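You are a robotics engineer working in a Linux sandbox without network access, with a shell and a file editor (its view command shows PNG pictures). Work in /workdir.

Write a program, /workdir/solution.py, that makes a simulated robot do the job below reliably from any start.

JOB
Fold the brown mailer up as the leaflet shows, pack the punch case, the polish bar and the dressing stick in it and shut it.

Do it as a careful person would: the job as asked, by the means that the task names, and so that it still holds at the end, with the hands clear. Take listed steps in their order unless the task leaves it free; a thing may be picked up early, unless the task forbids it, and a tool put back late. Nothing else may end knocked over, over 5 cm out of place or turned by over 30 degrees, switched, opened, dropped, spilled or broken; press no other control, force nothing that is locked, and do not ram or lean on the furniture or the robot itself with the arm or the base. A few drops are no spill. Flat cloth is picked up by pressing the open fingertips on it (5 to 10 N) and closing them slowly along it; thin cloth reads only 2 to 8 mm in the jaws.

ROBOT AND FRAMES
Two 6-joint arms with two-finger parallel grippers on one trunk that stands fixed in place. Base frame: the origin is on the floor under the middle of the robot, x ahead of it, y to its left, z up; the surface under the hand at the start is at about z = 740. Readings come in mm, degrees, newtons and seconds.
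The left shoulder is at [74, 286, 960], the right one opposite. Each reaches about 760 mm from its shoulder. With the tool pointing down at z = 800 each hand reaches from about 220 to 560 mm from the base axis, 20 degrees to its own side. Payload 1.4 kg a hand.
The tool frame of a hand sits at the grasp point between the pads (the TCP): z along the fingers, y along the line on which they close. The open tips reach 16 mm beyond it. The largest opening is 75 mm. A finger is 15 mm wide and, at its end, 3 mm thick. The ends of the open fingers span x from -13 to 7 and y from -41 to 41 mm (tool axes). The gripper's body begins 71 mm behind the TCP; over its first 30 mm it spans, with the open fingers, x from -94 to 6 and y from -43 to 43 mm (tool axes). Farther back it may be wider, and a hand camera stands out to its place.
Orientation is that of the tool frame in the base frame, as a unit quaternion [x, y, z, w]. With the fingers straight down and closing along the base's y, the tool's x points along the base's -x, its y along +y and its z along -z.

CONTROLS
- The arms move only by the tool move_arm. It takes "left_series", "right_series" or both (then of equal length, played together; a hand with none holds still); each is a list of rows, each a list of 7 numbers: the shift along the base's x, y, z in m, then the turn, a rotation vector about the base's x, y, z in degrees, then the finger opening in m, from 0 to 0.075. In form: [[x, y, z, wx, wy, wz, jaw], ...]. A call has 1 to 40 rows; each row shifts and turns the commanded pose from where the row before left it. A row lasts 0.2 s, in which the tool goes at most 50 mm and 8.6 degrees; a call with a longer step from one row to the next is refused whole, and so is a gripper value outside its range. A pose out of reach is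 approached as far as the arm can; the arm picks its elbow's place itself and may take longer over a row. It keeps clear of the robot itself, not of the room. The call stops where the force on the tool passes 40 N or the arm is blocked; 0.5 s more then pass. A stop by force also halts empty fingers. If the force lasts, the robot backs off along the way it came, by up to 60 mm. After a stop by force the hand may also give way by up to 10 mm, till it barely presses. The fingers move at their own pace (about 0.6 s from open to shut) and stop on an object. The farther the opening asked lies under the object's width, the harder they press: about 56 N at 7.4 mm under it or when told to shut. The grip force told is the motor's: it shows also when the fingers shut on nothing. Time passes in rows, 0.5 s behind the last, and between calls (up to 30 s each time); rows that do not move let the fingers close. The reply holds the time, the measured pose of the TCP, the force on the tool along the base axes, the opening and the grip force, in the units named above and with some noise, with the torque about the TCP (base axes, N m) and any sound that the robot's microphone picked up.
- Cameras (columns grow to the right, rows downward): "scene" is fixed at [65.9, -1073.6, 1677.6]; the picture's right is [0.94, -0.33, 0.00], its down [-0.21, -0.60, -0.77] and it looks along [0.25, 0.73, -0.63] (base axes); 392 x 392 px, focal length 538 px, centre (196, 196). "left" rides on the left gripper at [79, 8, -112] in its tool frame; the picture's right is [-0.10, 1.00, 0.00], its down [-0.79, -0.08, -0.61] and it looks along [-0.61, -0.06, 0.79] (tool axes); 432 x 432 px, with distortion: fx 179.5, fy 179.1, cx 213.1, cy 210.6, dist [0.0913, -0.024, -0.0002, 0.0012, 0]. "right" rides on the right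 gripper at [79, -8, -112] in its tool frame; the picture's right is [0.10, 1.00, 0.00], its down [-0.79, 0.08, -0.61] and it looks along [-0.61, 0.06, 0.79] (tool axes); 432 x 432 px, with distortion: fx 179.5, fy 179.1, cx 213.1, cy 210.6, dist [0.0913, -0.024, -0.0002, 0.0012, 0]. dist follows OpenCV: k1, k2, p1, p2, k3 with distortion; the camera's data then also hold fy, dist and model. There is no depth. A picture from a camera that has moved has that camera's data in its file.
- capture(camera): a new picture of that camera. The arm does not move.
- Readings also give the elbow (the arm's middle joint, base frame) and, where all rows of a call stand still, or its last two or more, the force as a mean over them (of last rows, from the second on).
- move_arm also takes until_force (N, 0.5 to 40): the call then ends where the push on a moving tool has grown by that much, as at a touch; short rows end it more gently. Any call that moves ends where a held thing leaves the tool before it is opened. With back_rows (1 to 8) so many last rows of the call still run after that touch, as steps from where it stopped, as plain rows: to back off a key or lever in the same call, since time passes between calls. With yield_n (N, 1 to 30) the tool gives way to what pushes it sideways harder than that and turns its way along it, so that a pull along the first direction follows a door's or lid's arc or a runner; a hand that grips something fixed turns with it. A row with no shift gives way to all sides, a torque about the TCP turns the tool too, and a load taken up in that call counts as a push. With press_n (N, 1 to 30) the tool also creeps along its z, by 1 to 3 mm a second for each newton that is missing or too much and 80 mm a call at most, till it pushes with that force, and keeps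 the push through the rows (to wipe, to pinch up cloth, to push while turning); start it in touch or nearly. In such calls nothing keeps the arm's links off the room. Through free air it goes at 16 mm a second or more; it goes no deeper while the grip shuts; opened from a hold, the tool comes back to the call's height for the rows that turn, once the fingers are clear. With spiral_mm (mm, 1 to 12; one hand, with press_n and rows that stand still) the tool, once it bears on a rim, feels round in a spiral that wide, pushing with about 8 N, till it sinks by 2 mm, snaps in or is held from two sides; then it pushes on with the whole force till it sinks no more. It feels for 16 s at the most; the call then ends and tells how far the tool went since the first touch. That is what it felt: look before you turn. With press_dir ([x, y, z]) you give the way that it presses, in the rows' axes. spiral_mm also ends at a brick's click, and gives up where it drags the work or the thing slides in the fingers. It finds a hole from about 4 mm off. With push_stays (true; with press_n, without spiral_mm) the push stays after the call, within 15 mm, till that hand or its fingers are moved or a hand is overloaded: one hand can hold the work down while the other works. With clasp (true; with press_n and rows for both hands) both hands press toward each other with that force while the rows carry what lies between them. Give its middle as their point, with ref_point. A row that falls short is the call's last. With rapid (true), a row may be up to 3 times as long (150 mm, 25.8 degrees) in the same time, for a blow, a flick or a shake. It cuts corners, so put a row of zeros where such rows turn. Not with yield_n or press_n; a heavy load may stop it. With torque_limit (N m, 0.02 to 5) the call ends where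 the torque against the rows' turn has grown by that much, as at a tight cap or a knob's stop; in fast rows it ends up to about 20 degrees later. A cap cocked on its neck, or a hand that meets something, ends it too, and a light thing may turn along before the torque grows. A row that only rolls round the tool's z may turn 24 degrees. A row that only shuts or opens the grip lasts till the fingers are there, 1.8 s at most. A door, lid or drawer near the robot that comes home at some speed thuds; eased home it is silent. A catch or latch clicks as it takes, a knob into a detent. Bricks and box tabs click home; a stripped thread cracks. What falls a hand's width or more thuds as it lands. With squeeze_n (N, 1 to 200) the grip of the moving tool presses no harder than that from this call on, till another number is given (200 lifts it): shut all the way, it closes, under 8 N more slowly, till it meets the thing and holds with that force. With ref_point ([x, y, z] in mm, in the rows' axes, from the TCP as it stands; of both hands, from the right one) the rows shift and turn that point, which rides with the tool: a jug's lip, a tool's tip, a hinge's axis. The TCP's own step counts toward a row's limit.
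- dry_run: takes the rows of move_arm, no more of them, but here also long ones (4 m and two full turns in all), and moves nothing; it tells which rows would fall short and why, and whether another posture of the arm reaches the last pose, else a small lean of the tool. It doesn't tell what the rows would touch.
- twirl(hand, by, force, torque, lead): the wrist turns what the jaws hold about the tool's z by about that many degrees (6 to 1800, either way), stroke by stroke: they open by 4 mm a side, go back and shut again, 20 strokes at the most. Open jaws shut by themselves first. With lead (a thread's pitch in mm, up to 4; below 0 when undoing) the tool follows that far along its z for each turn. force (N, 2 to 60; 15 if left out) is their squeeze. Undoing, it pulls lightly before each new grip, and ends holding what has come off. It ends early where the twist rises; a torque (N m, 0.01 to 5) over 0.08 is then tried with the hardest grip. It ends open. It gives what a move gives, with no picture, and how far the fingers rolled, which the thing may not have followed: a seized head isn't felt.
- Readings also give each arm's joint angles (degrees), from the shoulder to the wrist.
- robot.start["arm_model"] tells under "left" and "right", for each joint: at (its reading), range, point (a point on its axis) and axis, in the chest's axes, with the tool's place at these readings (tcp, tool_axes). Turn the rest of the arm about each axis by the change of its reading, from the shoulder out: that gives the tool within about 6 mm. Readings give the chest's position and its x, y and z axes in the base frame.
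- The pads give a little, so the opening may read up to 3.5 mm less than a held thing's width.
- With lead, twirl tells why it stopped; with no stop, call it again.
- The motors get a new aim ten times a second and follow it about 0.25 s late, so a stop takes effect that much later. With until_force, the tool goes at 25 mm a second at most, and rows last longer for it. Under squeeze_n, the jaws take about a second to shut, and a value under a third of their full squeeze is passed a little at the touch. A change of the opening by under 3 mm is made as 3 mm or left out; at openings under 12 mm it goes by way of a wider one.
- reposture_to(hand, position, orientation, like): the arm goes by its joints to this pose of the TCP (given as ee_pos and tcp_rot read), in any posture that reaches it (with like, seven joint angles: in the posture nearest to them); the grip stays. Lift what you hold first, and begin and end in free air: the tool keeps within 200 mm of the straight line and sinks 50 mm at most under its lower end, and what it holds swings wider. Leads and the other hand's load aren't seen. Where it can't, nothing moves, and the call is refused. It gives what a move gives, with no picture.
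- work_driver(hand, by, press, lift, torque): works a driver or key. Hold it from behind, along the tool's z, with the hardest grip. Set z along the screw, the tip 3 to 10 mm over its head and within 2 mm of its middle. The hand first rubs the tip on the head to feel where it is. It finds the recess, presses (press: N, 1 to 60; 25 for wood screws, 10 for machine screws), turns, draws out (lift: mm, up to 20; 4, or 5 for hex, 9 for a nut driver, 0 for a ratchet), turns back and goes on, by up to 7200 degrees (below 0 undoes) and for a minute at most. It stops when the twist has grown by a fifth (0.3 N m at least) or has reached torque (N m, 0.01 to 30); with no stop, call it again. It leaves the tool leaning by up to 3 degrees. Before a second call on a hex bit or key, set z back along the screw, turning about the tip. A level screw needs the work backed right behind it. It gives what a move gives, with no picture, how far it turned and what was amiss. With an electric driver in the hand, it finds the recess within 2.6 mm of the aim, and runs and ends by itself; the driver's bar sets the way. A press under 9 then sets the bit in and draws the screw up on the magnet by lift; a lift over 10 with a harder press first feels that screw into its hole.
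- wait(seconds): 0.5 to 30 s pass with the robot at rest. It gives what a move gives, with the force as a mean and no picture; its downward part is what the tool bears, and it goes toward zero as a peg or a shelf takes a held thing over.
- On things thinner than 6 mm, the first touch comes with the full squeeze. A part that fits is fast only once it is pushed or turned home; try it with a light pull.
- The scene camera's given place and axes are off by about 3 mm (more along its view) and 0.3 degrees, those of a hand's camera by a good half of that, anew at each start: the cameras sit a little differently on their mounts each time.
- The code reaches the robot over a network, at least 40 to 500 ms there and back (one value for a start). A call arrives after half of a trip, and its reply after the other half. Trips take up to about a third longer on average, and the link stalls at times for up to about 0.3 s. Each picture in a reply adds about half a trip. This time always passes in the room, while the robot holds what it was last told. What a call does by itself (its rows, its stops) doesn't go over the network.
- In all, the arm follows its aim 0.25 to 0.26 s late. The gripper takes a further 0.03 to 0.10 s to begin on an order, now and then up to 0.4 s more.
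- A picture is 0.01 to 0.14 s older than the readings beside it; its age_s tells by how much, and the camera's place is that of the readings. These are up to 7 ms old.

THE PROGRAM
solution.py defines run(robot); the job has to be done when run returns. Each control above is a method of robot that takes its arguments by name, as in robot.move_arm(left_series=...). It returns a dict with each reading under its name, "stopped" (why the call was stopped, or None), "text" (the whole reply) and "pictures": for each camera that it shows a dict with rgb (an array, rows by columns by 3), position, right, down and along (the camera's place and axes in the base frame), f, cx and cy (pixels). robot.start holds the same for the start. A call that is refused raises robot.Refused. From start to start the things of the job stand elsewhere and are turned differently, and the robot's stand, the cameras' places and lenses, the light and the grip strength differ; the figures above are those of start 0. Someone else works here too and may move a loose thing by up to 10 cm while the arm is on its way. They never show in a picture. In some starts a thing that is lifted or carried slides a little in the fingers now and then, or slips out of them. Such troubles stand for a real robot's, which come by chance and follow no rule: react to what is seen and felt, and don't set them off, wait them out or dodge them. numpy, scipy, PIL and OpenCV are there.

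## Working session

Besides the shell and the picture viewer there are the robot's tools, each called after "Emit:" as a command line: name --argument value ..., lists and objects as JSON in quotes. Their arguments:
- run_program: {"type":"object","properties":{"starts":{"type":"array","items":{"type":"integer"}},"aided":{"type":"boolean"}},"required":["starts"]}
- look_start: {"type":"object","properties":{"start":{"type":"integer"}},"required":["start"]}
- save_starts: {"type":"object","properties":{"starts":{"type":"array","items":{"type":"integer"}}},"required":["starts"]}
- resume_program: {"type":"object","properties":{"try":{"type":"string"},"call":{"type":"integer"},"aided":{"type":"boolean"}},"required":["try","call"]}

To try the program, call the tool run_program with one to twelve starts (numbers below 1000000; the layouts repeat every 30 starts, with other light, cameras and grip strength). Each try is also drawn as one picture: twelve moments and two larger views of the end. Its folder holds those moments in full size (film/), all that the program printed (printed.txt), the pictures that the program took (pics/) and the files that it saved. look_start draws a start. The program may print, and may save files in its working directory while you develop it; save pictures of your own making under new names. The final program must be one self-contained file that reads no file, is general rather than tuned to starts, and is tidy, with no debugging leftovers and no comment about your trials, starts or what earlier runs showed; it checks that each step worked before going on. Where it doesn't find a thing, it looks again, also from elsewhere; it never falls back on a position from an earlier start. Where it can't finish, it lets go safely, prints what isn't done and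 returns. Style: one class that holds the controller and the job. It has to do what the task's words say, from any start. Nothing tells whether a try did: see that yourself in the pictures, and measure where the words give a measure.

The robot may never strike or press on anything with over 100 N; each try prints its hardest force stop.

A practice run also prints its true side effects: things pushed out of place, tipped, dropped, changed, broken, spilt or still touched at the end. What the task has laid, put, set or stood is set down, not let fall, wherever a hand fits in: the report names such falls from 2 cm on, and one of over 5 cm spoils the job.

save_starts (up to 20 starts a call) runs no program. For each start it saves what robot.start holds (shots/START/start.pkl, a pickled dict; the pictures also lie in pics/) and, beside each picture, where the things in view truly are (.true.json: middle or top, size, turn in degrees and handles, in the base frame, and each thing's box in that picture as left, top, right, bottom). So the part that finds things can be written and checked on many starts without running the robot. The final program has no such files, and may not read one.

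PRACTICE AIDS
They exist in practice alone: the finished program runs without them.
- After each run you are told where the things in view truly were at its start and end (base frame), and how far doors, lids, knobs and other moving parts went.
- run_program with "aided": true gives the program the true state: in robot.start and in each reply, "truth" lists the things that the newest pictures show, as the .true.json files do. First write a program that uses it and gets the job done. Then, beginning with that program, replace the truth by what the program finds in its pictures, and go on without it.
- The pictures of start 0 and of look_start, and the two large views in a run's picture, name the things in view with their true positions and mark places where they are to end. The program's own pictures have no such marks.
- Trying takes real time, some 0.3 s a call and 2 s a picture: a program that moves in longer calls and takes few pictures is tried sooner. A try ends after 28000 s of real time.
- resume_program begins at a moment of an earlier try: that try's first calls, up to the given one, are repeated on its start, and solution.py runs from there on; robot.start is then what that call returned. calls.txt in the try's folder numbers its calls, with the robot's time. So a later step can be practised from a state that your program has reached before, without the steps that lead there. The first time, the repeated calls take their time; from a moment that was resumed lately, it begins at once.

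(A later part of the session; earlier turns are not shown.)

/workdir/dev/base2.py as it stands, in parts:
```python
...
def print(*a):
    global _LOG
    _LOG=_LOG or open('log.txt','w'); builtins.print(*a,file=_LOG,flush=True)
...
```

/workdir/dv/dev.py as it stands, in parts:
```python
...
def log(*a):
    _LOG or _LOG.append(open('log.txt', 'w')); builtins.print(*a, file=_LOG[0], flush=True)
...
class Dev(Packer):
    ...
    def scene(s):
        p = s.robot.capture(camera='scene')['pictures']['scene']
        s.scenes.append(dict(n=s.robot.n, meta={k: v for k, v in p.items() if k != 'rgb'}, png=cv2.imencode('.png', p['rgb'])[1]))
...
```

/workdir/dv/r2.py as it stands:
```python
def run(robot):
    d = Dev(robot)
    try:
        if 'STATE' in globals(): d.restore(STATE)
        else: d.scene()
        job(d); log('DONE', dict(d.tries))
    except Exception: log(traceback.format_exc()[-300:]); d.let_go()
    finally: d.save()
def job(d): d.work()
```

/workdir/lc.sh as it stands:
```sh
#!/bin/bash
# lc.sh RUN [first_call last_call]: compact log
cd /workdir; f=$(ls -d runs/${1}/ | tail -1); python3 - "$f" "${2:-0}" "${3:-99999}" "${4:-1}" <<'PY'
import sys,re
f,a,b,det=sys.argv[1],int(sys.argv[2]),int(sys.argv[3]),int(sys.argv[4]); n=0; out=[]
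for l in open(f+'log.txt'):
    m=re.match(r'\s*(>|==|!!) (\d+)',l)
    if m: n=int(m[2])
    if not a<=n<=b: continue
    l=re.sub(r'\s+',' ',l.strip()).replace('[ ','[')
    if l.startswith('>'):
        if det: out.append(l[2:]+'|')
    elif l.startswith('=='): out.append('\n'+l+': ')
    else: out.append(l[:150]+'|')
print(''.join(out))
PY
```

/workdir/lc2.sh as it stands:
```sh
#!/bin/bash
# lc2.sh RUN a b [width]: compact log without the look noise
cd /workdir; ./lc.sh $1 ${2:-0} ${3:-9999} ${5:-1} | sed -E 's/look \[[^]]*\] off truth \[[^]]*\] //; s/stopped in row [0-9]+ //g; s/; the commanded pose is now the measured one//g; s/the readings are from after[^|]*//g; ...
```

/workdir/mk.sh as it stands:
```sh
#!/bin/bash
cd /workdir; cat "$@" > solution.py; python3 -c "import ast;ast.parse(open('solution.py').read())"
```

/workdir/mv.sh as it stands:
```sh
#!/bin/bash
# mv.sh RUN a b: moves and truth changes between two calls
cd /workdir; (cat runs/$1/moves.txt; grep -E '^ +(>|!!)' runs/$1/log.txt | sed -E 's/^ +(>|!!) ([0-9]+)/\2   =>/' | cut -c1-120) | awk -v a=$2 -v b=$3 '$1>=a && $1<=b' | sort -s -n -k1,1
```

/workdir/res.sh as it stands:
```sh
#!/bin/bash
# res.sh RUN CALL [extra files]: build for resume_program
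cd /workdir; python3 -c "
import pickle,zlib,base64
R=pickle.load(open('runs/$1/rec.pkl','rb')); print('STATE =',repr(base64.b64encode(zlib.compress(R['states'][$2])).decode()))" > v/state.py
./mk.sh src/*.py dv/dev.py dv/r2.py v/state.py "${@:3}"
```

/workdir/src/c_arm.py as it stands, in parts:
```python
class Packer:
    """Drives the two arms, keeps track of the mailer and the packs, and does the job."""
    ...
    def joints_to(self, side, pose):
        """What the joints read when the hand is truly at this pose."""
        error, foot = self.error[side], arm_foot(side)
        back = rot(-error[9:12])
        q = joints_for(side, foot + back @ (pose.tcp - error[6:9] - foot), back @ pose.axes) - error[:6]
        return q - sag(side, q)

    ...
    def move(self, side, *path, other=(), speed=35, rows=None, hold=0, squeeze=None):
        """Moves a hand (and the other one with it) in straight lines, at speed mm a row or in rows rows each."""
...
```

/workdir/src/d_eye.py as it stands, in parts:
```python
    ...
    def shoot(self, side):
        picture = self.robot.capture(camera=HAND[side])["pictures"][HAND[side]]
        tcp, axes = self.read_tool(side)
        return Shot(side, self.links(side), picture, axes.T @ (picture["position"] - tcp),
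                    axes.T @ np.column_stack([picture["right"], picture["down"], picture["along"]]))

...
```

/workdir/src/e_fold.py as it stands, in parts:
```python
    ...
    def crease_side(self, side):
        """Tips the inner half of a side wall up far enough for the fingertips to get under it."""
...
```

```bash
cd /workdir && grep -E '^ *36[6-9]\b' runs/101_start30/calls.txt | cut -c1-400; grep -h 'leant' runs/*/log.txt | wc -l; grep -l 'leant' runs/*/log.txt; cat > v/j.py <<'E'
def job(d):
    side=1; self=d
    def split(side,*path,**k):
        if len(path)==7 and not k:
            for p in path:
                Packer.move(d,side,p); d.scene(); log(d.robot.n, np.round(d.reading['left_joint angles']), np.round(d.joints_to(1,p)), np.round(d.reading['left_elbow']), d.reading['left_force'])
            raise StopIteration
        Packer.move(d,side,*path,**k)
    d.move=split
    try: self.crease_side(side)
    except StopIteration: d.shoot(-1)
E
./res.sh 101_start30 362 v/j.py
```

```text
366 690.9 s move_arm
367 694.3 s move_arm
368 696.7 s move_arm
369 698.4 s move_arm
10
runs/042_start27/log.txt
runs/081_start7/log.txt
runs/101_start30/log.txt
runs/101_start39/log.txt
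runs/101_start40/log.txt
```

Emit:
resume_program --try "101_start30" --call 362 --aided true

```text
start 30: the program ran to its end; ended at 692 s after 21 calls; force stops 0; side effects: parcel left inner is still touched; parcel flap is still touched; parcel left dust is still touched; picture: runs/102_start30/film.png
truly, at the start (base frame, mm): brown mailer middle [332.0, -8.0, 741.0], turned -69.0 degrees; punch case middle [407.0, 297.0, 748.0], turned 33.0 degrees; brown mailer inside top [336.0, -7.0, 743.0], turned -69.0 degrees; polish bar middle [504.0, -263.0, 748.0], turned 91.0 degrees; dressing stick middle [567.0, -447.0, 748.0], turned 46.0 degrees; brown mailer left outer wall middle [284.0, 118.0, 741.0], turned to -0.0 degrees (shut 90.0, open 0.0); brown mailer left front ear middle [201.0, 72.0, 741.0], turned to -0.0 degrees (shut 90.0, open 0.0); brown mailer right inner wall middle [408.0, -208.0, 741.0], turned to 0.0 degrees (shut 90.0, open 0.0); brown mailer front wall middle [243.0, -42.0, 741.0], turned to -0.0 degrees (shut 90.0, open 0.0); brown mailer right wall top middle [394.0, -171.0, 741.0], turned to 0.0 degrees (shut 90.0, open 0.0); brown mailer left wall top middle [269.0, 155.0, 741.0], turned to 0.0 degrees (shut 90.0, open 0.0); brown mailer right front ear middle [287.0, -155.0, 741.0], turned to -0.0 degrees (shut 90.0, open 0.0); brown mailer right outer wall middle [380.0, -134.0, 741.0], turned to -0.0 degrees (shut 90.0, open 0.0); brown mailer left back ear middle [376.0, 139.0, 741.0], turned to 0.0 degrees (shut 90.0, open 0.0); brown mailer left inner wall middle [255.0, 192.0, 741.0], turned to 0.0 degrees (shut 90.0, open 0.0); brown mailer back wall middle [421.0, 26.0, 741.0], turned to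 -0.0 degrees (shut 90.0, open 0.0)
truly, at the end (base frame, mm): brown mailer middle [361.0, -66.0, 742.0], turned -108.0 degrees; punch case middle [285.0, 343.0, 748.0], turned 44.0 degrees; brown mailer inside top [364.0, -67.0, 744.0], turned -108.0 degrees; polish bar middle [509.0, -339.0, 748.0], turned 90.0 degrees; dressing stick middle [523.0, -456.0, 748.0], turned 46.0 degrees; brown mailer left inner wall middle [428.0, 137.0, 743.0], turned to 2.4 degrees (shut 90.0, open 0.0); brown mailer left wall top middle [416.0, 100.0, 742.0], turned to -1.8 degrees (shut 90.0, open 0.0); brown mailer right lid wing middle [375.0, -191.0, 871.0], turned to 1.0 degrees (shut 90.0, open 0.0); brown mailer left outer wall middle [403.0, 62.0, 742.0], turned to 0.2 degrees (shut 90.0, open 0.0); brown mailer left front ear middle [360.0, 38.0, 779.0], turned to 83.6 degrees (shut 90.0, open 0.0); brown mailer tuck flap middle [401.0, -79.0, 961.0], turned to 0.1 degrees (shut 90.0, open 0.0); brown mailer right wall top middle [332.0, -156.0, 816.0], turned to 81.1 degrees (shut 90.0, open 0.0); brown mailer lid middle [412.0, -83.0, 871.0], turned to 8.7 degrees (shut 90.0, open 0.0); brown mailer left back ear middle [422.0, 14.0, 777.0], turned to 89.1 degrees (shut 90.0, open 0.0); brown mailer right back ear middle [362.0, -167.0, 777.0], turned to 89.5 degrees (shut 90.0, open 0.0); brown mailer left lid wing middle [442.0, 27.0, 871.0], turned to 12.9 degrees (shut 90.0, open 0.0)
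truly, parts that move: brown mailer left outer wall turns from 90 (shut) to 0 (open) degrees: -0 at the start, -0.1 to 1.2 on the way, 0.2 at the end; brown mailer left front ear turns from 90 (shut) to 0 (open) degrees: -0 at the start, -6.3 to 160.3 on the way, 83.6 at the end; brown mailer right inner wall turns from 90 (shut) to 0 (open) degrees: 0 at the start, 0 to 115.8 on the way, 97.8 at the end; brown mailer front wall turns from 90 (shut) to 0 (open) degrees: -0 at the start, -0 to 139.3 on the way, 87.7 at the end; brown mailer right wall top turns from 90 (shut) to 0 (open) degrees: 0 at the start, -0.9 to 82.2 on the way, 81.1 at the end; brown mailer left wall top turns from 90 (shut) to 0 (open) degrees: 0 at the start, -2 to 0.8 on the way, -1.8 at the end; brown mailer right front ear turns from 90 (shut) to 0 (open) degrees: -0 at the start, -6.3 to 172 on the way, 89.5 at the end; brown mailer right outer wall turns from 90 (shut) to 0 (open) degrees: -0 at the start, -0.1 to 90.2 on the way, 89.7 at the end
```

```bash
cd /workdir && R=$(ls runs | tail -1); cut -c1-170 runs/$R/log.txt; cat mont.py | head -30
```

```text
   > 0 lfrea=84 lbaea=90 lwi=5 rfrea=90 rbaea=90 rou=90 rto=82 rin=98 m=[377   4  -1]
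   > 363 front=88 back=87
   > 368 lin=10
   > 369 lin=14
370 [ 21.  30.   0. 120.  28. 104.  19.] [ 21.  30. 120.  27. 104.  19.] [ 202.  245. 1188.] [2.0, 4.0, 22.0]
   > 371 lin=18
372 [ 24.  30.   0. 120.  28. 108.  21.] [ 24.  31. 120.  28. 109.  22.] [ 200.  238. 1188.] [-1.4, 6.8, 22.9]
   > 373 m=[376  -8  -3]
   !! 373 ['the left forearm leant on something, up to 8 N']
374 [ 26.  31.   0. 118.  28. 109.  23.] [ 27.  31. 119.  29. 113.  24.] [ 200.  231. 1186.] [-1.2, 6.2, 19.9]
   > 375 lwi=10 lin=2 m=[371 -22  -7]
   !! 375 ['the left forearm leant on something, up to 13 N']
376 [ 29.  32.   0. 117.  27. 112.  27.] [ 30.  33. 118.  31. 118.  26.] [ 201.  223. 1184.] [-2.9, 3.2, 16.3]
   > 377 lid=4 lwi=12 m=[364 -32 -13]
   !! 377 ['the left forearm leant on something, up to 14 N']
378 [ 31.  33.   0. 115.  26. 116.  30.] [ 32.  34. 116.  34. 123.  28.] [ 202.  215. 1180.] [-1.1, 6.1, 12.6]
   > 379 m=[360 -48 -18]
   !! 379 ['the left forearm leant on something, up to 16 N']
380 [ 33.  35.   0. 113.  26. 120.  33.] [ 35.  36. 114.  36. 127.  31.] [ 204.  205. 1176.] [0.5, 5.4, 10.5]
   > 381 lid=9 m=[361 -66 -18]
   !! 381 ['the left forearm leant on something, up to 18 N']
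382 [ 35.  37.   0. 110.  26. 124.  35.] [ 37.  39. 112.  39. 131.  33.] [ 206.  197. 1171.] [0.4, 7.5, 10.5]
DONE {'slide the punch case': 1, 'slide the polish bar': 2, 'slide the dressing stick': 1, 'take the blank to where I crease the front wall': 1, 'crease the front wall': 
import sys,glob,cv2,numpy as np
# mont.py run cam [cols scale crop(x0,y0,x1,y1) first last]
run=sorted(glob.glob(f'runs/{sys.argv[1]}*'))[-1]; cam=sys.argv[2]
kw=dict(a.split('=') for a in sys.argv[3:])
fs=sorted(glob.glob(f'{run}/pics/*_{cam}.png')) if cam!='film' else sorted(glob.glob(f'{run}/film/*.png'))
if 'n' in kw:
    ns=set(int(x) for x in kw['n'].split(',')); fs=[f for f in fs if int(f.split('/')[-1].split('_')[0]) in ns]
if 'r' in kw:
    a,b=map(int,kw['r'].split(',')); fs=[f for f in fs if a<=int(f.split('/')[-1].split('_')[0])<=b]
if 'last' in kw: fs=fs[-int(kw['last']):]
ims=[]
for f in fs:
    im=cv2.imread(f)
    if 'left' in f or 'right' in f: im=im[::-1,::-1].copy()
    if cam=='*': im=cv2.resize(im,(432,432))
    if 'c' in kw: x0,y0,x1,y1=map(int,kw['c'].split(',')); im=im[y0:y1,x0:x1]
    s=float(kw.get('s',1)); im=cv2.resize(im,None,fx=s,fy=s,interpolation=cv2.INTER_CUBIC if s>1 else cv2.INTER_AREA)
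    cv2.putText(im,f.split('/')[-1][:-4],(3,14),0,0.5,(0,255,255),1); ims.append(im)
k=int(kw.get('k',4))
while len(ims)%k: ims.append(0*ims[0])
out=np.vstack([np.hstack(ims[i:i+k]) for i in range(0,len(ims),k)]); cv2.imwrite(kw.get('o','v/a.png'),out); print(run,out.shape)
```

```bash
cd /workdir && python3 - <<'E'
import cv2,glob,numpy as np
fs=sorted(glob.glob('runs/102_start30/pics/*'+'.png')); print([f.split('/')[-1] for f in fs])
sc=[cv2.resize(cv2.imread(f)[60:260,90:290],None,fx=2.16,fy=2.16,interpolation=cv2.INTER_CUBIC) for f in fs if 'scene' in f]
r=[cv2.imread(f)[::-1,::-1] for f in fs if 'right' in f][-1]
cv2.imwrite('v/a.png',np.hstack([sc[-6],sc[-4],r]))
E
```

```text
['408_right.png', '416_scene.png', '418_scene.png', '420_scene.png', '422_scene.png', '424_scene.png', '426_scene.png', '428_scene.png', '429_right.png']
```

View /workdir/v/a.png

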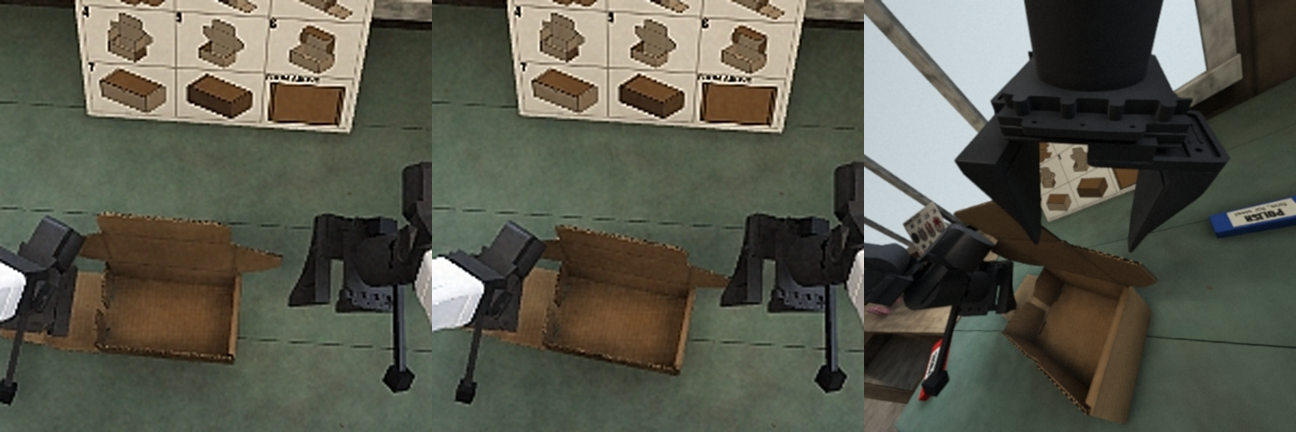

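```bash
cd /workdir && ./mv.sh 101_start36 276 281 | cut -c1-130; for r in 30 32 33 35 38 39 40; do echo -n "$r: "; ./lc2.sh 101_start$r 0 9999 400 | grep -E ': ?$|t=[0-9]+ fold the' | sed -E 's/.*ears in://; s/[0-9]+ ([a-z])/\1/g; s/at \[[^]]*\]//' | tr '\n' '/' ; echo; done; ./lc2.sh 101_start33 148 210 500; ./lc2.sh 101_start33 299 452 1100
```

```text
276 fold_ear:1116 l at[105 175 98] e[-2.9 1.4 -5.6] r[0 0 0] F[-9 0 0] j0.0/38
277 fold_ear:1117 l at[105 117 16] e[-4. 1.8 -5.4] r[0 0 0] F[3 1 2] j0.0/37
278   => back=66 lbaea=119
279 fold_ear:1118 l at[45 51 18] e[-7.2 3.5 -13.4] r[1 1 0] F[-3 1 1] j0.0/38
279   => back=57 lbaea=135 rbaea=-8
280 fold_ear:1120 l at[-2 173 101] e[-4. -1. -1.9] r[0 1 0] F[4 1 -3] j0.0/38
280   => lbaea=73
281 fold_ear:1116 l at[-117 166 107] e[-0.6 2. -1.4] r[0 0 0] F[4 1 0] j0.0/38
30:  back=lbaea=133|lbaea=170|lbaea=90|front=lfrea=142|lfrea=160|lfrea=84||/ rbaea=131|rbaea=158|back=rbaea=83|rfrea=153|front=rfrea=172|rfrea=92||/
32:  back=lbaea=130|lbaea=163|lbaea=87|front=lfrea=140|lfrea=165|lfrea=88||/ rbaea=125|back=rbaea=162|rbaea=86|rfrea=142|rfrea=166|rfrea=88||/
33:  back=lbaea=134|lbaea=164|lbaea=87|front=lfrea=147|lfrea=166|lfrea=88||/ rbaea=133|back=rbaea=166|rbaea=89|rfrea=145|front=rfrea=165|rfrea=88||/
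35:  back=lbaea=132|back=lbaea=168|lbaea=88|front=lfrea=143|lfrea=165|lfrea=86||/ back=rbaea=132|rbaea=166|rbaea=87|rfrea=148|rfrea=168|rfrea=88||/
38:  lbaea=132|back=lbaea=170|lbaea=88|front=lfrea=147|lfrea=165|lfrea=87||/ rbaea=135|rbaea=166|rbaea=88|rfrea=148|rfrea=168|rfrea=88||/
39:  lbaea=129|back=lbaea=164|lbaea=87|front=lfrea=137|lfrea=163|lfrea=87||/ rbaea=134|rbaea=169|rbaea=90|rfrea=142|rfrea=165|rfrea=88||/
40:  back=lbaea=127|back=lbaea=144|lbaea=77|front=lfrea=151|lfrea=172|lfrea=90||/ back=rbaea=139|rbaea=170|rbaea=89|front=rfrea=144|rfrea=163|rfrea=86||/

== 148 t=301 to: raise the back wall: 152 front=86 m=[362 -44 6]|153 front=76|at [355 -43 5]|
== 164 t=341 raise the back wall: 171 back=8|172 back=3|at [354 -43 5]|
== 184 t=389 raise the back wall: 190 back=9|191 back=61 rbaea=-9|194 back=57 lbaea=5|197 back=149 lbaea=-36 lwi=-36|198 back=86 lbaea=-4 lwi=-14 m=[366 -48 10]|199 back=81 lbaea=-8|200 rbaea=-12|at [360 -47 10]|
== 210 t=455 to: fold the left ears in: 

== 299 t=686 roll the right wall in: 307 rin=10|308 rbaea=95 rin=41|309 rin=14 m=[397 -6 1]|310 rbaea=89|315 back=76|318 rin=18|319 lbaea=92 rou=74 rto=8 rin=30 m=[393 0 -1]|320 back=86|322 rou=79 rin=27|323 rou=88 rto=20 rin=109|324 rto=46 rin=124|325 rto=55 m=[394 0 1]|326 rto=45|327 rto=52|330 rto=55|331 rin=121|332 rto=58|334 rto=55|335 rto=59|!! 336 ['(right hand): LEFT']|338 rin=118|339 rto=65 rin=115|340 rto=68 rin=112|343 rto=64|344 rin=115|345 rto=66|346 rto=70 rin=110|347 rto=75 rin=106|348 rto=81 rin=99|!! 348 ['heard: click, click']|352 lbaea=87|353 front=87|at [388 -1 0] rfrea=104(90) rbaea=103(90) rto=66(81) rin=109(98)|
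== 364 t=814 roll the left wall in: 370 lin=10|371 lbaea=95 lin=41|372 lbaea=91 lin=13|373 lbaea=87|377 m=[394 -4 1]|382 lou=72 lto=9 lin=30 m=[396 -9 1]|383 lou=76 lin=27|384 lou=87 lto=84 lin=45|385 lto=79 lin=100|!! 385 ['(left hand): LEFT']|!! 387 ['heard: click, click']|388 lto=82 lin=98|389 lou=90|390 lto=91 lin=90|395 back=89|at [390 -5 0] lfrea=82(90) lbaea=81(90) lto=71(90) lin=106(90)|
== 408 t=916 pack the punch case: pack punch [535.9 314.5 92. ] true [542. 315. 748. 92. 0.]|!! 416 ['(left hand): LEFT']|at [390 -6 0]|
== 427 t=961 pack the punch case: pack punch [510.7 317.9 96.7] true [517. 317. 748. 97. 0.]|at [390 -6 0]|
== 452 t=1012 pack the polish bar: pack polis [392.6 -345.4 6.7] true [402. -346. 748. -174. 0.]|at [390 -5 0]|
```

```bash
cd /workdir && for r in 30 32 35 38 39 40; do echo -n "$r: "; ./lc2.sh 101_start$r 0 9999 1400 | grep -E 't=[0-9]+ (stand|roll the right)' | sed -E 's/^[^:]*://; s/at \[.*//; s/m=\[[^]]*\]//g; s/!! [0-9]+ \[[^]]*click[^]]*\]/CLICK/; s/!! [0-9]+ \[[^]]*\]//g' | tr '\n' '/' ; echo; done; ./mv.sh 101_start33 315 336 | cut -c1-120; ./mv.sh 101_start33 168 173 | cut -c1-120;  ./mv.sh 101_start33 409 420 | cut -c1-140
```

```text
30:  301 lfrea=91|302 front=88|304 front=81 lfrea=84|/ 322 rin=10|323 rbaea=87 rin=41|324 rbaea=83 rin=14|330 back=73 |334 lbaea=96 rou=73 rto=8 rin=28 |335 back=84 rbaea=87|337 rou=78 rin=24|338 rfrea=89 rou=88 rto=70 rin=68|339 rbaea=90 rin=112 ||340 lbaea=92 rto=66 |341 rto=63|342 rin=116|343 rto=67 rin=113|344 rto=70 rin=110|345 rto=78 rin=102|346 rto=81 rin=99|CLICK|349 back=87|357 front=88|/
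32:  284 front=88|286 front=85 lfrea=78|/ 303 rin=10|304 rbaea=95 rin=41|305 rin=13|306 rbaea=86|310 lbaea=89|311 back=76|314 rin=18|315 rou=74 rto=8 rin=30 |316 back=86|318 lbaea=92 rou=79 rin=25|319 rbaea=90 rou=90 rto=83 rin=45|320 rto=74 rin=98|321 rto=68 rin=112|322 rin=107|326 rto=84 rin=96|CLICK|327 rto=92 rin=89|330 front=88 lbaea=88 |/
35:  246 lfrea=91|247 front=88|249 front=81 lfrea=86|/ 267 rin=10|268 rbaea=94 rin=41|269 rbaea=90 rin=13|270 rbaea=87|275 back=77|279 lbaea=91 rou=76 rto=8 rin=27|282 rou=81 rin=24|283 back=88 rfrea=92 rbaea=90 rou=89 rto=73 rin=58|284 rto=67 rin=113|286 rto=64|288 rto=69|289 rto=73 rin=107|290 rto=80 rin=100|CLICK|291 rto=85 rin=96|295 lbaea=88|296 front=88|/
38:  299 lfrea=90|300 front=90|302 front=82 lfrea=87|/ 319 rin=10|320 rbaea=95 rin=42|321 rbaea=91 rin=14|322 rbaea=88|327 back=76|331 lbaea=92 rou=75 rto=8 rin=29 |332 back=87|334 rou=80 rin=24|335 rou=90 rto=65 rin=68|336 rin=113|340 rto=70 rin=110|341 rto=75 rin=105|342 rto=80 rin=100|CLICK|343 rto=88 rin=93|347 lbaea=89|348 front=88|/
39:  285 lfrea=89|286 front=88|288 front=84|/ 305 lfrea=87|306 rin=10|307 rbaea=93 rin=40|308 rin=13|314 back=76|317 rin=16 |318 lbaea=92 rbaea=90 rou=75 rto=8 rin=28 |319 back=86|321 rou=79 rin=24|322 rou=90 rto=90 rin=39|323 rto=70 rin=108|324 rin=111||326 rin=105|327 rin=110|329 rto=80 rin=100|CLICK|331 rto=84 rin=96|332 rto=90 rin=91|336 lbaea=87|337 front=88|/
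40:  320 front=91|322 front=82|/ 338 rin=9|339 rbaea=93 rin=40|340 rbaea=89 rin=13|345 lbaea=90|346 back=75|349 rin=15|350 lbaea=93 rou=74 rto=8 rin=28 |351 back=86|353 rou=79 rin=24|354 rfrea=90 rou=90 rto=59 rin=70|355 rto=64 rin=115|357 rto=61|359 rto=66|360 rto=69 rin=111|361 rto=75 rin=105|362 rto=81 rin=100|CLICK|366 lbaea=77|367 front=88|/
315 set_wall:1138 l at[34 96 48] e[2.3 1.1 1.1] r[0 -1 0] F[3 -1 4] j2.6/15
315   => back=76
316 grip:778 l at[34 96 48] e[2.3 1.1 1.1] r[0 -1 0] F[1 0 3] j2.2/59
317 lift_side:1179 r at[9 -262 7] e[-1.3 1.6 4.5] r[-1 0 0] F[1 -3 2] j0.0/45
318 lift_side:1180 r at[9 -235 6] e[1.8 -2.2 2.4] r[-1 0 -1] F[4 -6 -1] j0.0/46
318   => rin=18
319 lift_side:1181 r at[12 -102 127] e[-0.7 2.9 3.6] r[0 0 0] F[3 0 0] j0.0/45
319   => lbaea=92 rou=74 rto=8 rin=30 m=[393   0  -1]
320 set_wall:1138 l at[22 96 40] e[5.4 1.2 5.2] r[0 -1 1] F[2 0 5] j2.6/15
320   => back=86
321 grip:778 l at[22 96 40] e[5.3 1.4 5.3] r[0 -1 1] F[2 0 4] j2.2/59
322 lift_side:1185 r at[21 -128 102] e[-5.5 6.2 2.8] r[0 0 1] F[-1 -1 1] j74.9/0
322   => rou=79 rin=27
323 lift_side:1186 r at[13 -76 46] e[-4.8 0.2 -0.3] r[-1 1 0] F[-3 -1 2] j53.0/1
323   => rou=88 rto=20 rin=109
324 roll_side:1212 r at[12 -96 20] e[2.4 7. 16.7] r[1 -1 0] F[-2 0 8] j14.4/27
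324   => rto=46 rin=124
325 grip:778 r at[12 -96 20] e[2.6 4. 15. ] r[0 -1 0] F[-3 -2 7] j8.2/58
325   => rto=55 m=[394   0   1]
326 press_tabs:1248 r at[10 -95 17] e[6.5 6. 18.6] r[1 -2 0] F[-2 -2 8] j15.8/18
326   => rto=45
327 press_tabs:1249 r at[10 -95 13] e[6.7 3. 20.7] r[0 -2 -1] F[-5 -4 16] j10.8/18
327   => rto=52
328 press_tabs:1251 r at[10 -95 30] e[4.9 3.7 3. ] r[0 -2 -1] F[2 1 5] j11.8/12
329 press_tabs:1251 r at[10 -95 29] e[2.7 3.1 1.5] r[0 -1 -1] F[0 -2 10] j11.3/9
330 press_tabs:1251 r at[10 -95 26] e[-4.2 2.5 -11. ] r[0 0 0] F[3 1 8] j10.8/6
330   => rto=55
331 press_tabs:1251 r at[10 -95 11] e[-11.6 0.5 -1.8] r[0 1 -1] F[-1 0 22] j10.6/4
331   => rin=121
332 press_tabs:1254 r at[10 -95 12] e[-3.3 -0.4 3.8] r[0 0 -1] F[0 2 1] j10.1/3
332   => rto=58
333 grip:778 r at[10 -95 12] e[-3.3 -0.7 3.8] r[0 0 -1] F[1 2 1] j8.2/59
334 press_tabs:1248 r at[10 -95 17] e[-2.6 1.1 2.8] r[0 0 0] F[1 1 1] j14.4/1
334   => rto=55
335 press_tabs:1249 r at[10 -95 13] e[-3.5 0.9 4.7] r[-1 0 -1] F[-1 -1 5] j9.4/4
335   => rto=59
336   => ['stopped in row 1 (right hand): the held thing left the tool; the commanded pose is now the measured one']
168 settle:775 r at[100 -125 7] e[0.9 -0.6 1.9] r[0 0 0] F[0 1 1] j70.1/0
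169 settle:775 r at[100 -125 7] e[-0.9 -0.9 -0.4] r[0 0 0] F[-3 0 1] j70.1/0
170 pinch:954 r at[100 -125 -1] e[-1.3 0.7 -4.4] r[0 0 0] F[-1 1 22] j69.8/0
171 pinch:955 r at[96 -125 4] e[-7.4 1.6 -6.1] r[1 2 0] F[9 2 18] j62.6/8
171   => back=8
172 pinch:956 r at[81 -125 27] e[-8.9 1. -11.7] r[0 3 1] F[0 1 14] j45.1/0
172   => back=3
173 raise_back:1074 r at[83 -125 33] e[-1.6 -0.4 2.7] r[0 0 0] F[0 0 -1] j74.9/0
409 sees_pack:857 l at[141 319 124] e[-0.7 2.2 -0.3] r[0 0 0] F[-4 0 -1] j74.9/0 r at[-20 -185 190] e[2.9 -0.1 1.1] r[0 0 0] F[-2 1 -1] j74.
411 pick:1434 l at[109 332 80] e[-0.4 1.8 0.2] r[0 0 0] F[2 0 2] j67.9/0
412 pick:1435 l at[144 334 25] e[-0.2 1.7 2.9] r[0 0 0] F[8 -1 -2] j67.9/0
413 settle:775 l at[144 334 25] e[0.6 0.6 1.2] r[0 0 0] F[1 0 1] j67.9/0
414 pick:1437 l at[144 334 3] e[0.2 1. -1.2] r[0 0 0] F[1 -1 1] j67.9/0
415 grip:778 l at[144 334 3] e[0. 0.6 -5.3] r[0 0 0] F[-1 1 0] j42.0/17
416   => ['stopped in row 5 (left hand): the held thing left the tool; the commanded pose is now the measured one']
417 pick:1441 l at[90 332 110] e[1.5 2.1 -0.4] r[0 0 0] F[2 0 -1] j0.0/0
418 withdraw:797 l at[-21 195 190] e[2.7 1. 2.2] r[0 0 0] F[2 0 0] j74.6/0 r at[-20 -185 190] e[3.3 -0.1 1.3] r[0 0 0] F[1 0 0] j74.9/0
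419 shots_from:806 l at[-31 235 190] e[0.9 0.5 0.5] r[0 0 0] F[2 0 1] j74.6/0 r at[-30 -225 190] e[1.7 -0.8 1.1] r[0 0 -1] F[2 -1 1] j74.9/0
```

```bash
cd /workdir; ls; wc -l src/*.py; cat src/a_head.py
```

```text
bak
dev
dv
kin0.py
lc.sh
lc2.sh
lg.sh
mk.sh
mont.py
mv.sh
pics
res.sh
runs
shots
sm.sh
solution.py
src
start0
v
  322 src/a_head.py
  331 src/b_pics.py
  126 src/c_arm.py
  102 src/d_eye.py
  475 src/e_fold.py
  118 src/f_pack.py
  120 src/g_job.py
 1594 total
"""Folds the brown mailer as its leaflet shows, packs three things in it and shuts it.

Lengths are in mm, angles in degrees, forces in N and moments in N m.  A side is +1 (left) or -1
(right) and names a hand as well as a half of the mailer.  The mailer frame lies on the table under
the middle of the mailer's bottom, with x toward the lid and y to the left.
"""
import re
from collections import Counter, namedtuple
from contextlib import suppress
from itertools import permutations

import cv2
import numpy as np
from scipy.linalg import block_diag
from scipy.optimize import least_squares
from scipy.spatial.transform import Rotation

SIDES = (1, -1)
HAND = {1: "left", -1: "right"}
TABLE = 740.0
UP = np.array([0.0, 0.0, 1.0])
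ZERO = np.zeros(3)
EYE = np.eye(3)
CELL = 5.0                       # the floor map, of where the table is free, has cells of this size
CELLS = np.stack(np.meshgrid(np.arange(80, 900, CELL), np.arange(-600, 601, CELL), [TABLE], indexing="ij"), -1)[:, :, 0]


def rot(vector):
    return cv2.Rodrigues(np.radians(np.asarray(vector, float)))[0]


def rot_vector(matrix):
    return Rotation.from_matrix(matrix).as_rotvec(degrees=True)


def rx(angle):
    return rot((angle, 0, 0))


def ry(angle):
    return rot((0, angle, 0))


def rz(angle):
    return rot((0, 0, angle))


def sin(angle):
    return np.sin(np.radians(angle))


def cos(angle):
    return np.cos(np.radians(angle))


def bearing(x, y):
    return np.degrees(np.arctan2(y, x))


def norm(vectors):
    return np.linalg.norm(vectors, axis=-1)


def unit(vectors):
    return vectors / (norm(vectors)[..., None] + 1e-9)


def sweep(start, end, step):
    """Evenly spaced values after start, up to and including end."""
    return np.linspace(start, end, int(np.ceil(abs(end - start) / step + 1e-6)) + 1)[1:]


# ---------------------------------------------------------------------------------------- the arms

DOWN = np.diag([-1.0, 1.0, -1.0])
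TIP = (-1, 0, 16)                # middle of the shut fingertips, in tool axes
CORNER = (7, 0, 16)              # their corner on the camera's side
ON_PACK = (-15, 0, 16)           # where the middle of a held pack is
UPPER_ARM, FOREARM, ELBOW_KINK, WRIST = 264.0, 252.24, 13.76, 74.0
JOINT_LOW = np.array([-148, -88, 20, -88, 2, -118])
JOINT_HIGH = np.array([173, 118, 175, 88, 178, 118])
STIFFNESS = np.radians([80, 80, 80, 10, 10, 10])             # N m for each degree
STICTION = np.array([0.20, 0.40, 0.28, 0.26, 0.26, 0.22])    # what a joint trails by
FLEX = np.array([0, 0.04, 0.04, 0.28, 0.6, 0.1])             # degrees for each N m, beyond what the motor reads
HANG = np.array([0, 0.08, 0.03, 0.14, 0.06, 0.25])           # the play that weight takes up
BACKLASH = np.array([0.11, 0.04, 0.05, 0.05, 0.01, 0.04])    # the play that motion takes up
WEIGHTS = np.array([11.3, 6.2, 7.0, 6.9])                    # at the elbow, the wrist's two joints and the hand
# Likely size of an arm's errors: joint zeros, shift and turn of its foot, shift and turn of its camera.
ARM_ERROR = np.array([0.5, 1, 1, 2, 2, 2] + [6] * 3 + [0.5] * 3 + [2] * 3 + [0.2] * 3)

# Poses from which the hands picture the flat blank: fingertip x, y, z, lean back, lean out, turn.
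SURVEY = [(370, 190, 930, 8, 35, 0), (300, 80, 900, -10, 70, 30), (340, 240, 810, -10, 40, 70),
          (400, 200, 820, -10, -10, 30), (300, 160, 940, 10, -10, 10), (400, 100, 820, 40, 10, 30),
          (380, 100, 820, 40, 40, -90), (340, 160, 900, 20, 0, -120), (400, 390, 950, 0, 0, -90),
          (380, 120, 820, 10, 60, -110), (320, 160, 860, 30, 70, -30), (400, 280, 860, 40, 70, 30),
          (420, 160, 820, -10, 10, -50)]
# Poses from which they keep track of the mailer; at the last they wait.
LOOKOUTS = [(360, 230, 930, 10, 22, -75), (290, 130, 900, 25, 15, -20), SURVEY[0]]
SEARCH = [(400, 390, 950, 0, 0, -90), (370, 260, 950, 15, 10, -90), (370, 300, 930, 30, 0, 0), (300, 300, 930, -10, 0, 0)]

# Where a hand is to be.  jaw None keeps the opening; load is the force and moment it is to exert.
Pose = namedtuple("Pose", "tcp axes jaw load", defaults=(None, np.zeros(6)))
# A hand's picture, with the links' angles and the camera's given place and axes in the tool frame.
Shot = namedtuple("Shot", "side q picture mount mount_axes")


def arm_foot(side):
    return np.array([60.0, 300.0 * side, 960.0])


def arm_chain(side, q):
    """A point on each joint's axis, the axes, and the tool's place and axes at these joint angles."""
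    swing = rz(-side * q[0])
    shoulder = arm_foot(side) + swing @ (20, 0, 0)
    elbow = shoulder + swing @ ry(q[1]) @ UP * UPPER_ARM
    pitch = elbow + swing @ ry(q[1] + q[2] - ELBOW_KINK) @ UP * FOREARM
    pitched = swing @ ry(q[1] + q[2] + q[3] - 180)
    wrist = pitch - pitched[:, 2] * WRIST
    tilted = pitched @ rx(side * (q[4] - 90))
    tool = tilted @ rz(side * q[5]) @ DOWN
    points = np.array([arm_foot(side), shoulder, elbow, pitch, wrist, wrist])
    axes = np.array([-side * UP, *[swing[:, 1]] * 3, side * pitched[:, 0], side * tilted[:, 2]])
    return points, axes, wrist + tool @ (44, 0, 166.3), tool


def tool_at(side, q):
    return arm_chain(side, q)[2:]


def joints_for(side, tcp, axes):
    """Joint angles for a tool pose; beyond the arm's reach, those of the stretched arm."""
    wrist = tcp - axes @ (44, 0, 166.3) - arm_foot(side)
    swing = bearing(*wrist[:2])
    pitch, tilt, roll = Rotation.from_matrix(rz(-swing) @ axes @ DOWN).as_euler("YXZ", degrees=True)
    out, high = norm(wrist[:2]) - 20 + WRIST * sin(pitch), wrist[2] + WRIST * cos(pitch)
    bend = (out ** 2 + high ** 2 - UPPER_ARM ** 2 - FOREARM ** 2) / (2 * UPPER_ARM * FOREARM)
    bend = np.degrees(np.arccos(np.clip(bend, -1, 1)))
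    shoulder = bearing(high, out) - bearing(UPPER_ARM + FOREARM * cos(bend), FOREARM * sin(bend))
    elbow = bend + ELBOW_KINK
    return np.array([-side * swing, shoulder, elbow, pitch + 180 - shoulder - elbow,
                     90 + side * tilt, side * roll])


def joint_room(side, pose):
    """How far the nearest joint is from its end at this pose."""
    q = joints_for(side, pose.tcp, pose.axes)
    return min((q - JOINT_LOW).min(), (JOINT_HIGH - q).min())


def sag(side, q):
    """How far the links hang beyond what the motors read."""
    points, axes, tcp, tool = arm_chain(side, q)
    loads = np.vstack([points[2:5], tcp + tool @ (-40, 0, -90)])
    levers = np.array([WEIGHTS[first:] @ (loads[first:] - point) for first, point in zip((0, 0, 1, 2, 3, 3), points)])
    torque = (levers[:, 0] * axes[:, 1] - levers[:, 1] * axes[:, 0]) / 1000
    return FLEX * torque + HANG * np.tanh(torque / 0.1)


def true_tool(side, q, error):
    """Where the tool really is when the links stand at q."""
    tcp, axes = tool_at(side, q + error[:6])
    turn = rot(error[9:12])
    return arm_foot(side) + turn @ (tcp - arm_foot(side)) + error[6:9], turn @ axes


def true_camera(shot, error):
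    """Where a hand's camera really was for a shot, and its axes."""
    tcp, axes = true_tool(shot.side, shot.q, error)
    return tcp + axes @ (shot.mount + error[12:15]), axes @ rot(error[15:]) @ shot.mount_axes


def hand_pose(point, turn=EYE, jaw=None, spot=TIP, force=ZERO, moment=ZERO):
    """The hand, turned from straight down, with its spot (tool axes) at point and exerting force there."""
    axes = turn @ DOWN
    lever = axes @ spot
    return Pose(np.asarray(point) - lever, axes, jaw, np.r_[force, moment + np.cross(lever, force) / 1000])


def posture(side, x, y, z, back, out, yaw, jaw=0):
    """A pose told for the left hand and mirrored for the right."""
    return hand_pose((x, y * side, z), ry(-back) @ rx(-side * out) @ rz(side * yaw), jaw)


def drawn_back(pose, distance):
    return Pose(pose.tcp - distance * pose.axes[:, 2], pose.axes, pose.jaw)


def lifted(pose, height):
    return Pose(pose.tcp + height * UP, pose.axes, pose.jaw)


# -------------------------------------------------------------------------------------- the mailer

HALF = 1.5                       # half the card's thickness
Panel = namedtuple("Panel", "parent hinge axis outline")
Frames = namedtuple("Frames", "turns shifts")


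def draw_blank():
    """The panels of the flat blank, parents first.  A positive angle folds a panel up."""
    def whole(left):
        return left + [(x, -y) for x, y in left[::-1]]

    panels = {
        "base": (None, (0, 0), (0, 0), whole([(-59, 98), (59, 98)])),
        "front": ("base", (-59, 0), (0, 1),
                  whole([(-121.5, 0.5), (-124.4, 7.1), (-131.5, 10), (-131.5, 95), (-59, 95)])),
        "back": ("base", (59, 0), (0, -1), whole([(59, 95), (131.7, 95)])),
        "lid": ("back", (131.7, 0), (0, -1), whole([(131.7, 87.3), (246.7, 87.3)])),
        "tuck": ("lid", (246.7, 0), (0, -1), whole([(246.7, 85), (290, 83), (305, 78), (311, 70), (313, 60)])),
    }
    ear = [(130, 95), (127.5, 125), (113.5, 150.3), (65, 150.3), (61.5, 146.5), (61.5, 95)]
    wing = [(133.5, 87.3), (135.5, 100), (140, 110), (147, 120), (157, 131), (170, 143), (181, 152),
            (216, 152), (238, 87.3)]
    inner = [(56, 178.2), (54.3, 249.3), (41, 249.3), (41, 253), (21, 253), (21, 249.3)]
    halves = {
        "front ear": ("front", 95, [(-x, y) for x, y in ear]),
        "back ear": ("back", 95, ear),
        "wing": ("lid", 87.3, wing),
        "outer": ("base", 98, [(-59.7, 98), (-59.7, 171.3), (59.7, 171.3), (59.7, 98)]),
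        "top": ("outer", 171.3, [(-57, 171.3), (-57, 178.2), (57, 178.2), (57, 171.3)]),
        "inner": ("top", 178.2, inner + [(-x, y) for x, y in inner[::-1]]),
    }
    for side in SIDES:
        for name, (parent, hinge, outline) in halves.items():
            panels[name, side] = ((parent, side) if parent in halves else parent, (0, side * hinge), (side, 0),
                                  [(x, side * y) for x, y in outline])
    return {name: Panel(parent, np.array([*hinge, HALF]), np.array([*axis, 0.0]), np.array(outline, float))
            for name, (parent, hinge, axis, outline) in panels.items()}


PANELS = draw_blank()
NUMBER = {name: number for number, name in enumerate(PANELS)}
CREASES = list(PANELS)[1:]
FLAT = dict.fromkeys(CREASES, 0.0)
LOCKED = {"outer": 90.0, "top": 87.0, "inner": 93.0, "front ear": 90.0, "back ear": 90.0}
# The packs in the order of the task, with their length, width and height.
PACKS = {"punch case": (125, 42, 17), "polish bar": (110, 36, 17), "dressing stick": (100, 25, 17)}
# How the hand leans back, leans out and turns while it pushes an ear in, by the ear's angle.
EAR_LEANS = {"back": [(-20, 0, 35, 30), (45, 5, 35, 35), (90, 22, 32, 52), (130, 30, 30, 65), (155, 32, 30, 70)],
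             "front": [(-20, 10, 25, 55), (45, 10, 22, 58), (90, 8, 20, 65), (155, 2, 22, 70)]}
WALL_UP, EAR_IN, WING_IN, LID_SHUT = 62, 68, 78, 80          # angles from which a fold counts as made


def wall_moment(angle):
    return 0.0052 * (0.4 * angle + 8)


def lid_moment(angle):
    return np.interp(angle, (0, 13, 60, 90), (0, 0.16, 0.19, 0.25))


def tuck_moment(angle):
    """What it takes to bend the tuck flap on from where its first bend left it."""
    return np.interp(angle, (40, 79, 114), (0, 0.22, 0.26))


def mailer_frame(place):
    return rz(place[2]), np.array([place[0], place[1], TABLE])


def panel_frames(place, angles):
    """For each panel the turn and shift that take its points of the flat blank to the base frame.

    With its back wall only a little bent, the blank rests on its heavier end, the lid.
    """
    def hinged(name, parent, angle):
        fold, hinge = rot(PANELS[name].axis * angle), PANELS[name].hinge
        return parent[0] @ fold, parent[0] @ (hinge - fold @ hinge) + parent[1]

    frames = {"base": hinged("back", mailer_frame(place), -angles["back"] * (0 < angles["back"] < 35))}
    for name in CREASES:
        frames[name] = hinged(name, frames[PANELS[name].parent], angles[name])
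    return Frames(*map(np.array, zip(*frames.values())))


def placed(frames, panels, points):
    """Where points of the flat blank are, each on the panel of that number."""
    return np.einsum("nij,nj->ni", frames.turns[panels], points) + frames.shifts[panels]


def lineage(name):
    """The creases that move a panel."""
    return [] if name == "base" else [name] + lineage(PANELS[name].parent)


def rim_samples(outline, step):
    """Points along a polygon and the outward normals there."""
    winding = np.sign(cv2.contourArea(outline.astype(np.float32), True))
    points, normals = [], []
    for a, b in zip(outline, np.roll(outline, -1, 0)):
        count = round(norm(b - a) / step)
        points += [[*(a + (b - a) * (i + 0.5) / count), HALF] for i in range(count)]
        normals += [winding * unit(np.array([b[1] - a[1], a[0] - b[0], 0]))] * count
    return np.array(points), np.array(normals)


def draw_stencil():
    """The flat blank in cells of 1 mm, by y and x from -STENCIL_MIDDLE on, each with its panel's number."""
    stencil = np.full((2 * STENCIL_MIDDLE + 1,) * 2, 255, np.uint8)
    for name, panel in PANELS.items():
        cv2.fillPoly(stencil, [np.int32(np.round(16 * (panel.outline + STENCIL_MIDDLE)))], NUMBER[name], shift=4)
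    return stencil


STENCIL_MIDDLE = 320
STENCIL = draw_stencil()
RIM, RIM_OUT = map(np.vstack, zip(*[rim_samples(panel.outline, 6) for panel in PANELS.values()]))
RIM_PANEL = np.repeat(range(len(PANELS)), [len(rim_samples(panel.outline, 6)[0]) for panel in PANELS.values()])
CORNERS = np.insert(np.vstack([panel.outline for panel in PANELS.values()]), 2, HALF, axis=1)
CORNER_PANEL = np.repeat(range(len(PANELS)), [len(panel.outline) for panel in PANELS.values()])


def first_hit(eye, points, frames):
    """The panel (-1: none) that the ray from eye through each point meets first, and how far along."""
    start, ray = (eye - frames.shifts[:, None]) @ frames.turns, (points - eye) @ frames.turns
    along = (HALF - start[..., 2]) / (ray[..., 2] + 1e-9)
    x, y = (np.clip(start[..., i] + along * ray[..., i] + STENCIL_MIDDLE + 0.5, 0, 2 * STENCIL_MIDDLE).astype(int)
            for i in (0, 1))
    along[(STENCIL[y, x] != np.arange(len(PANELS))[:, None]) | (along < 0)] = np.inf
    return np.where(along.min(0) < np.inf, along.argmin(0), -1), along.min(0)
```

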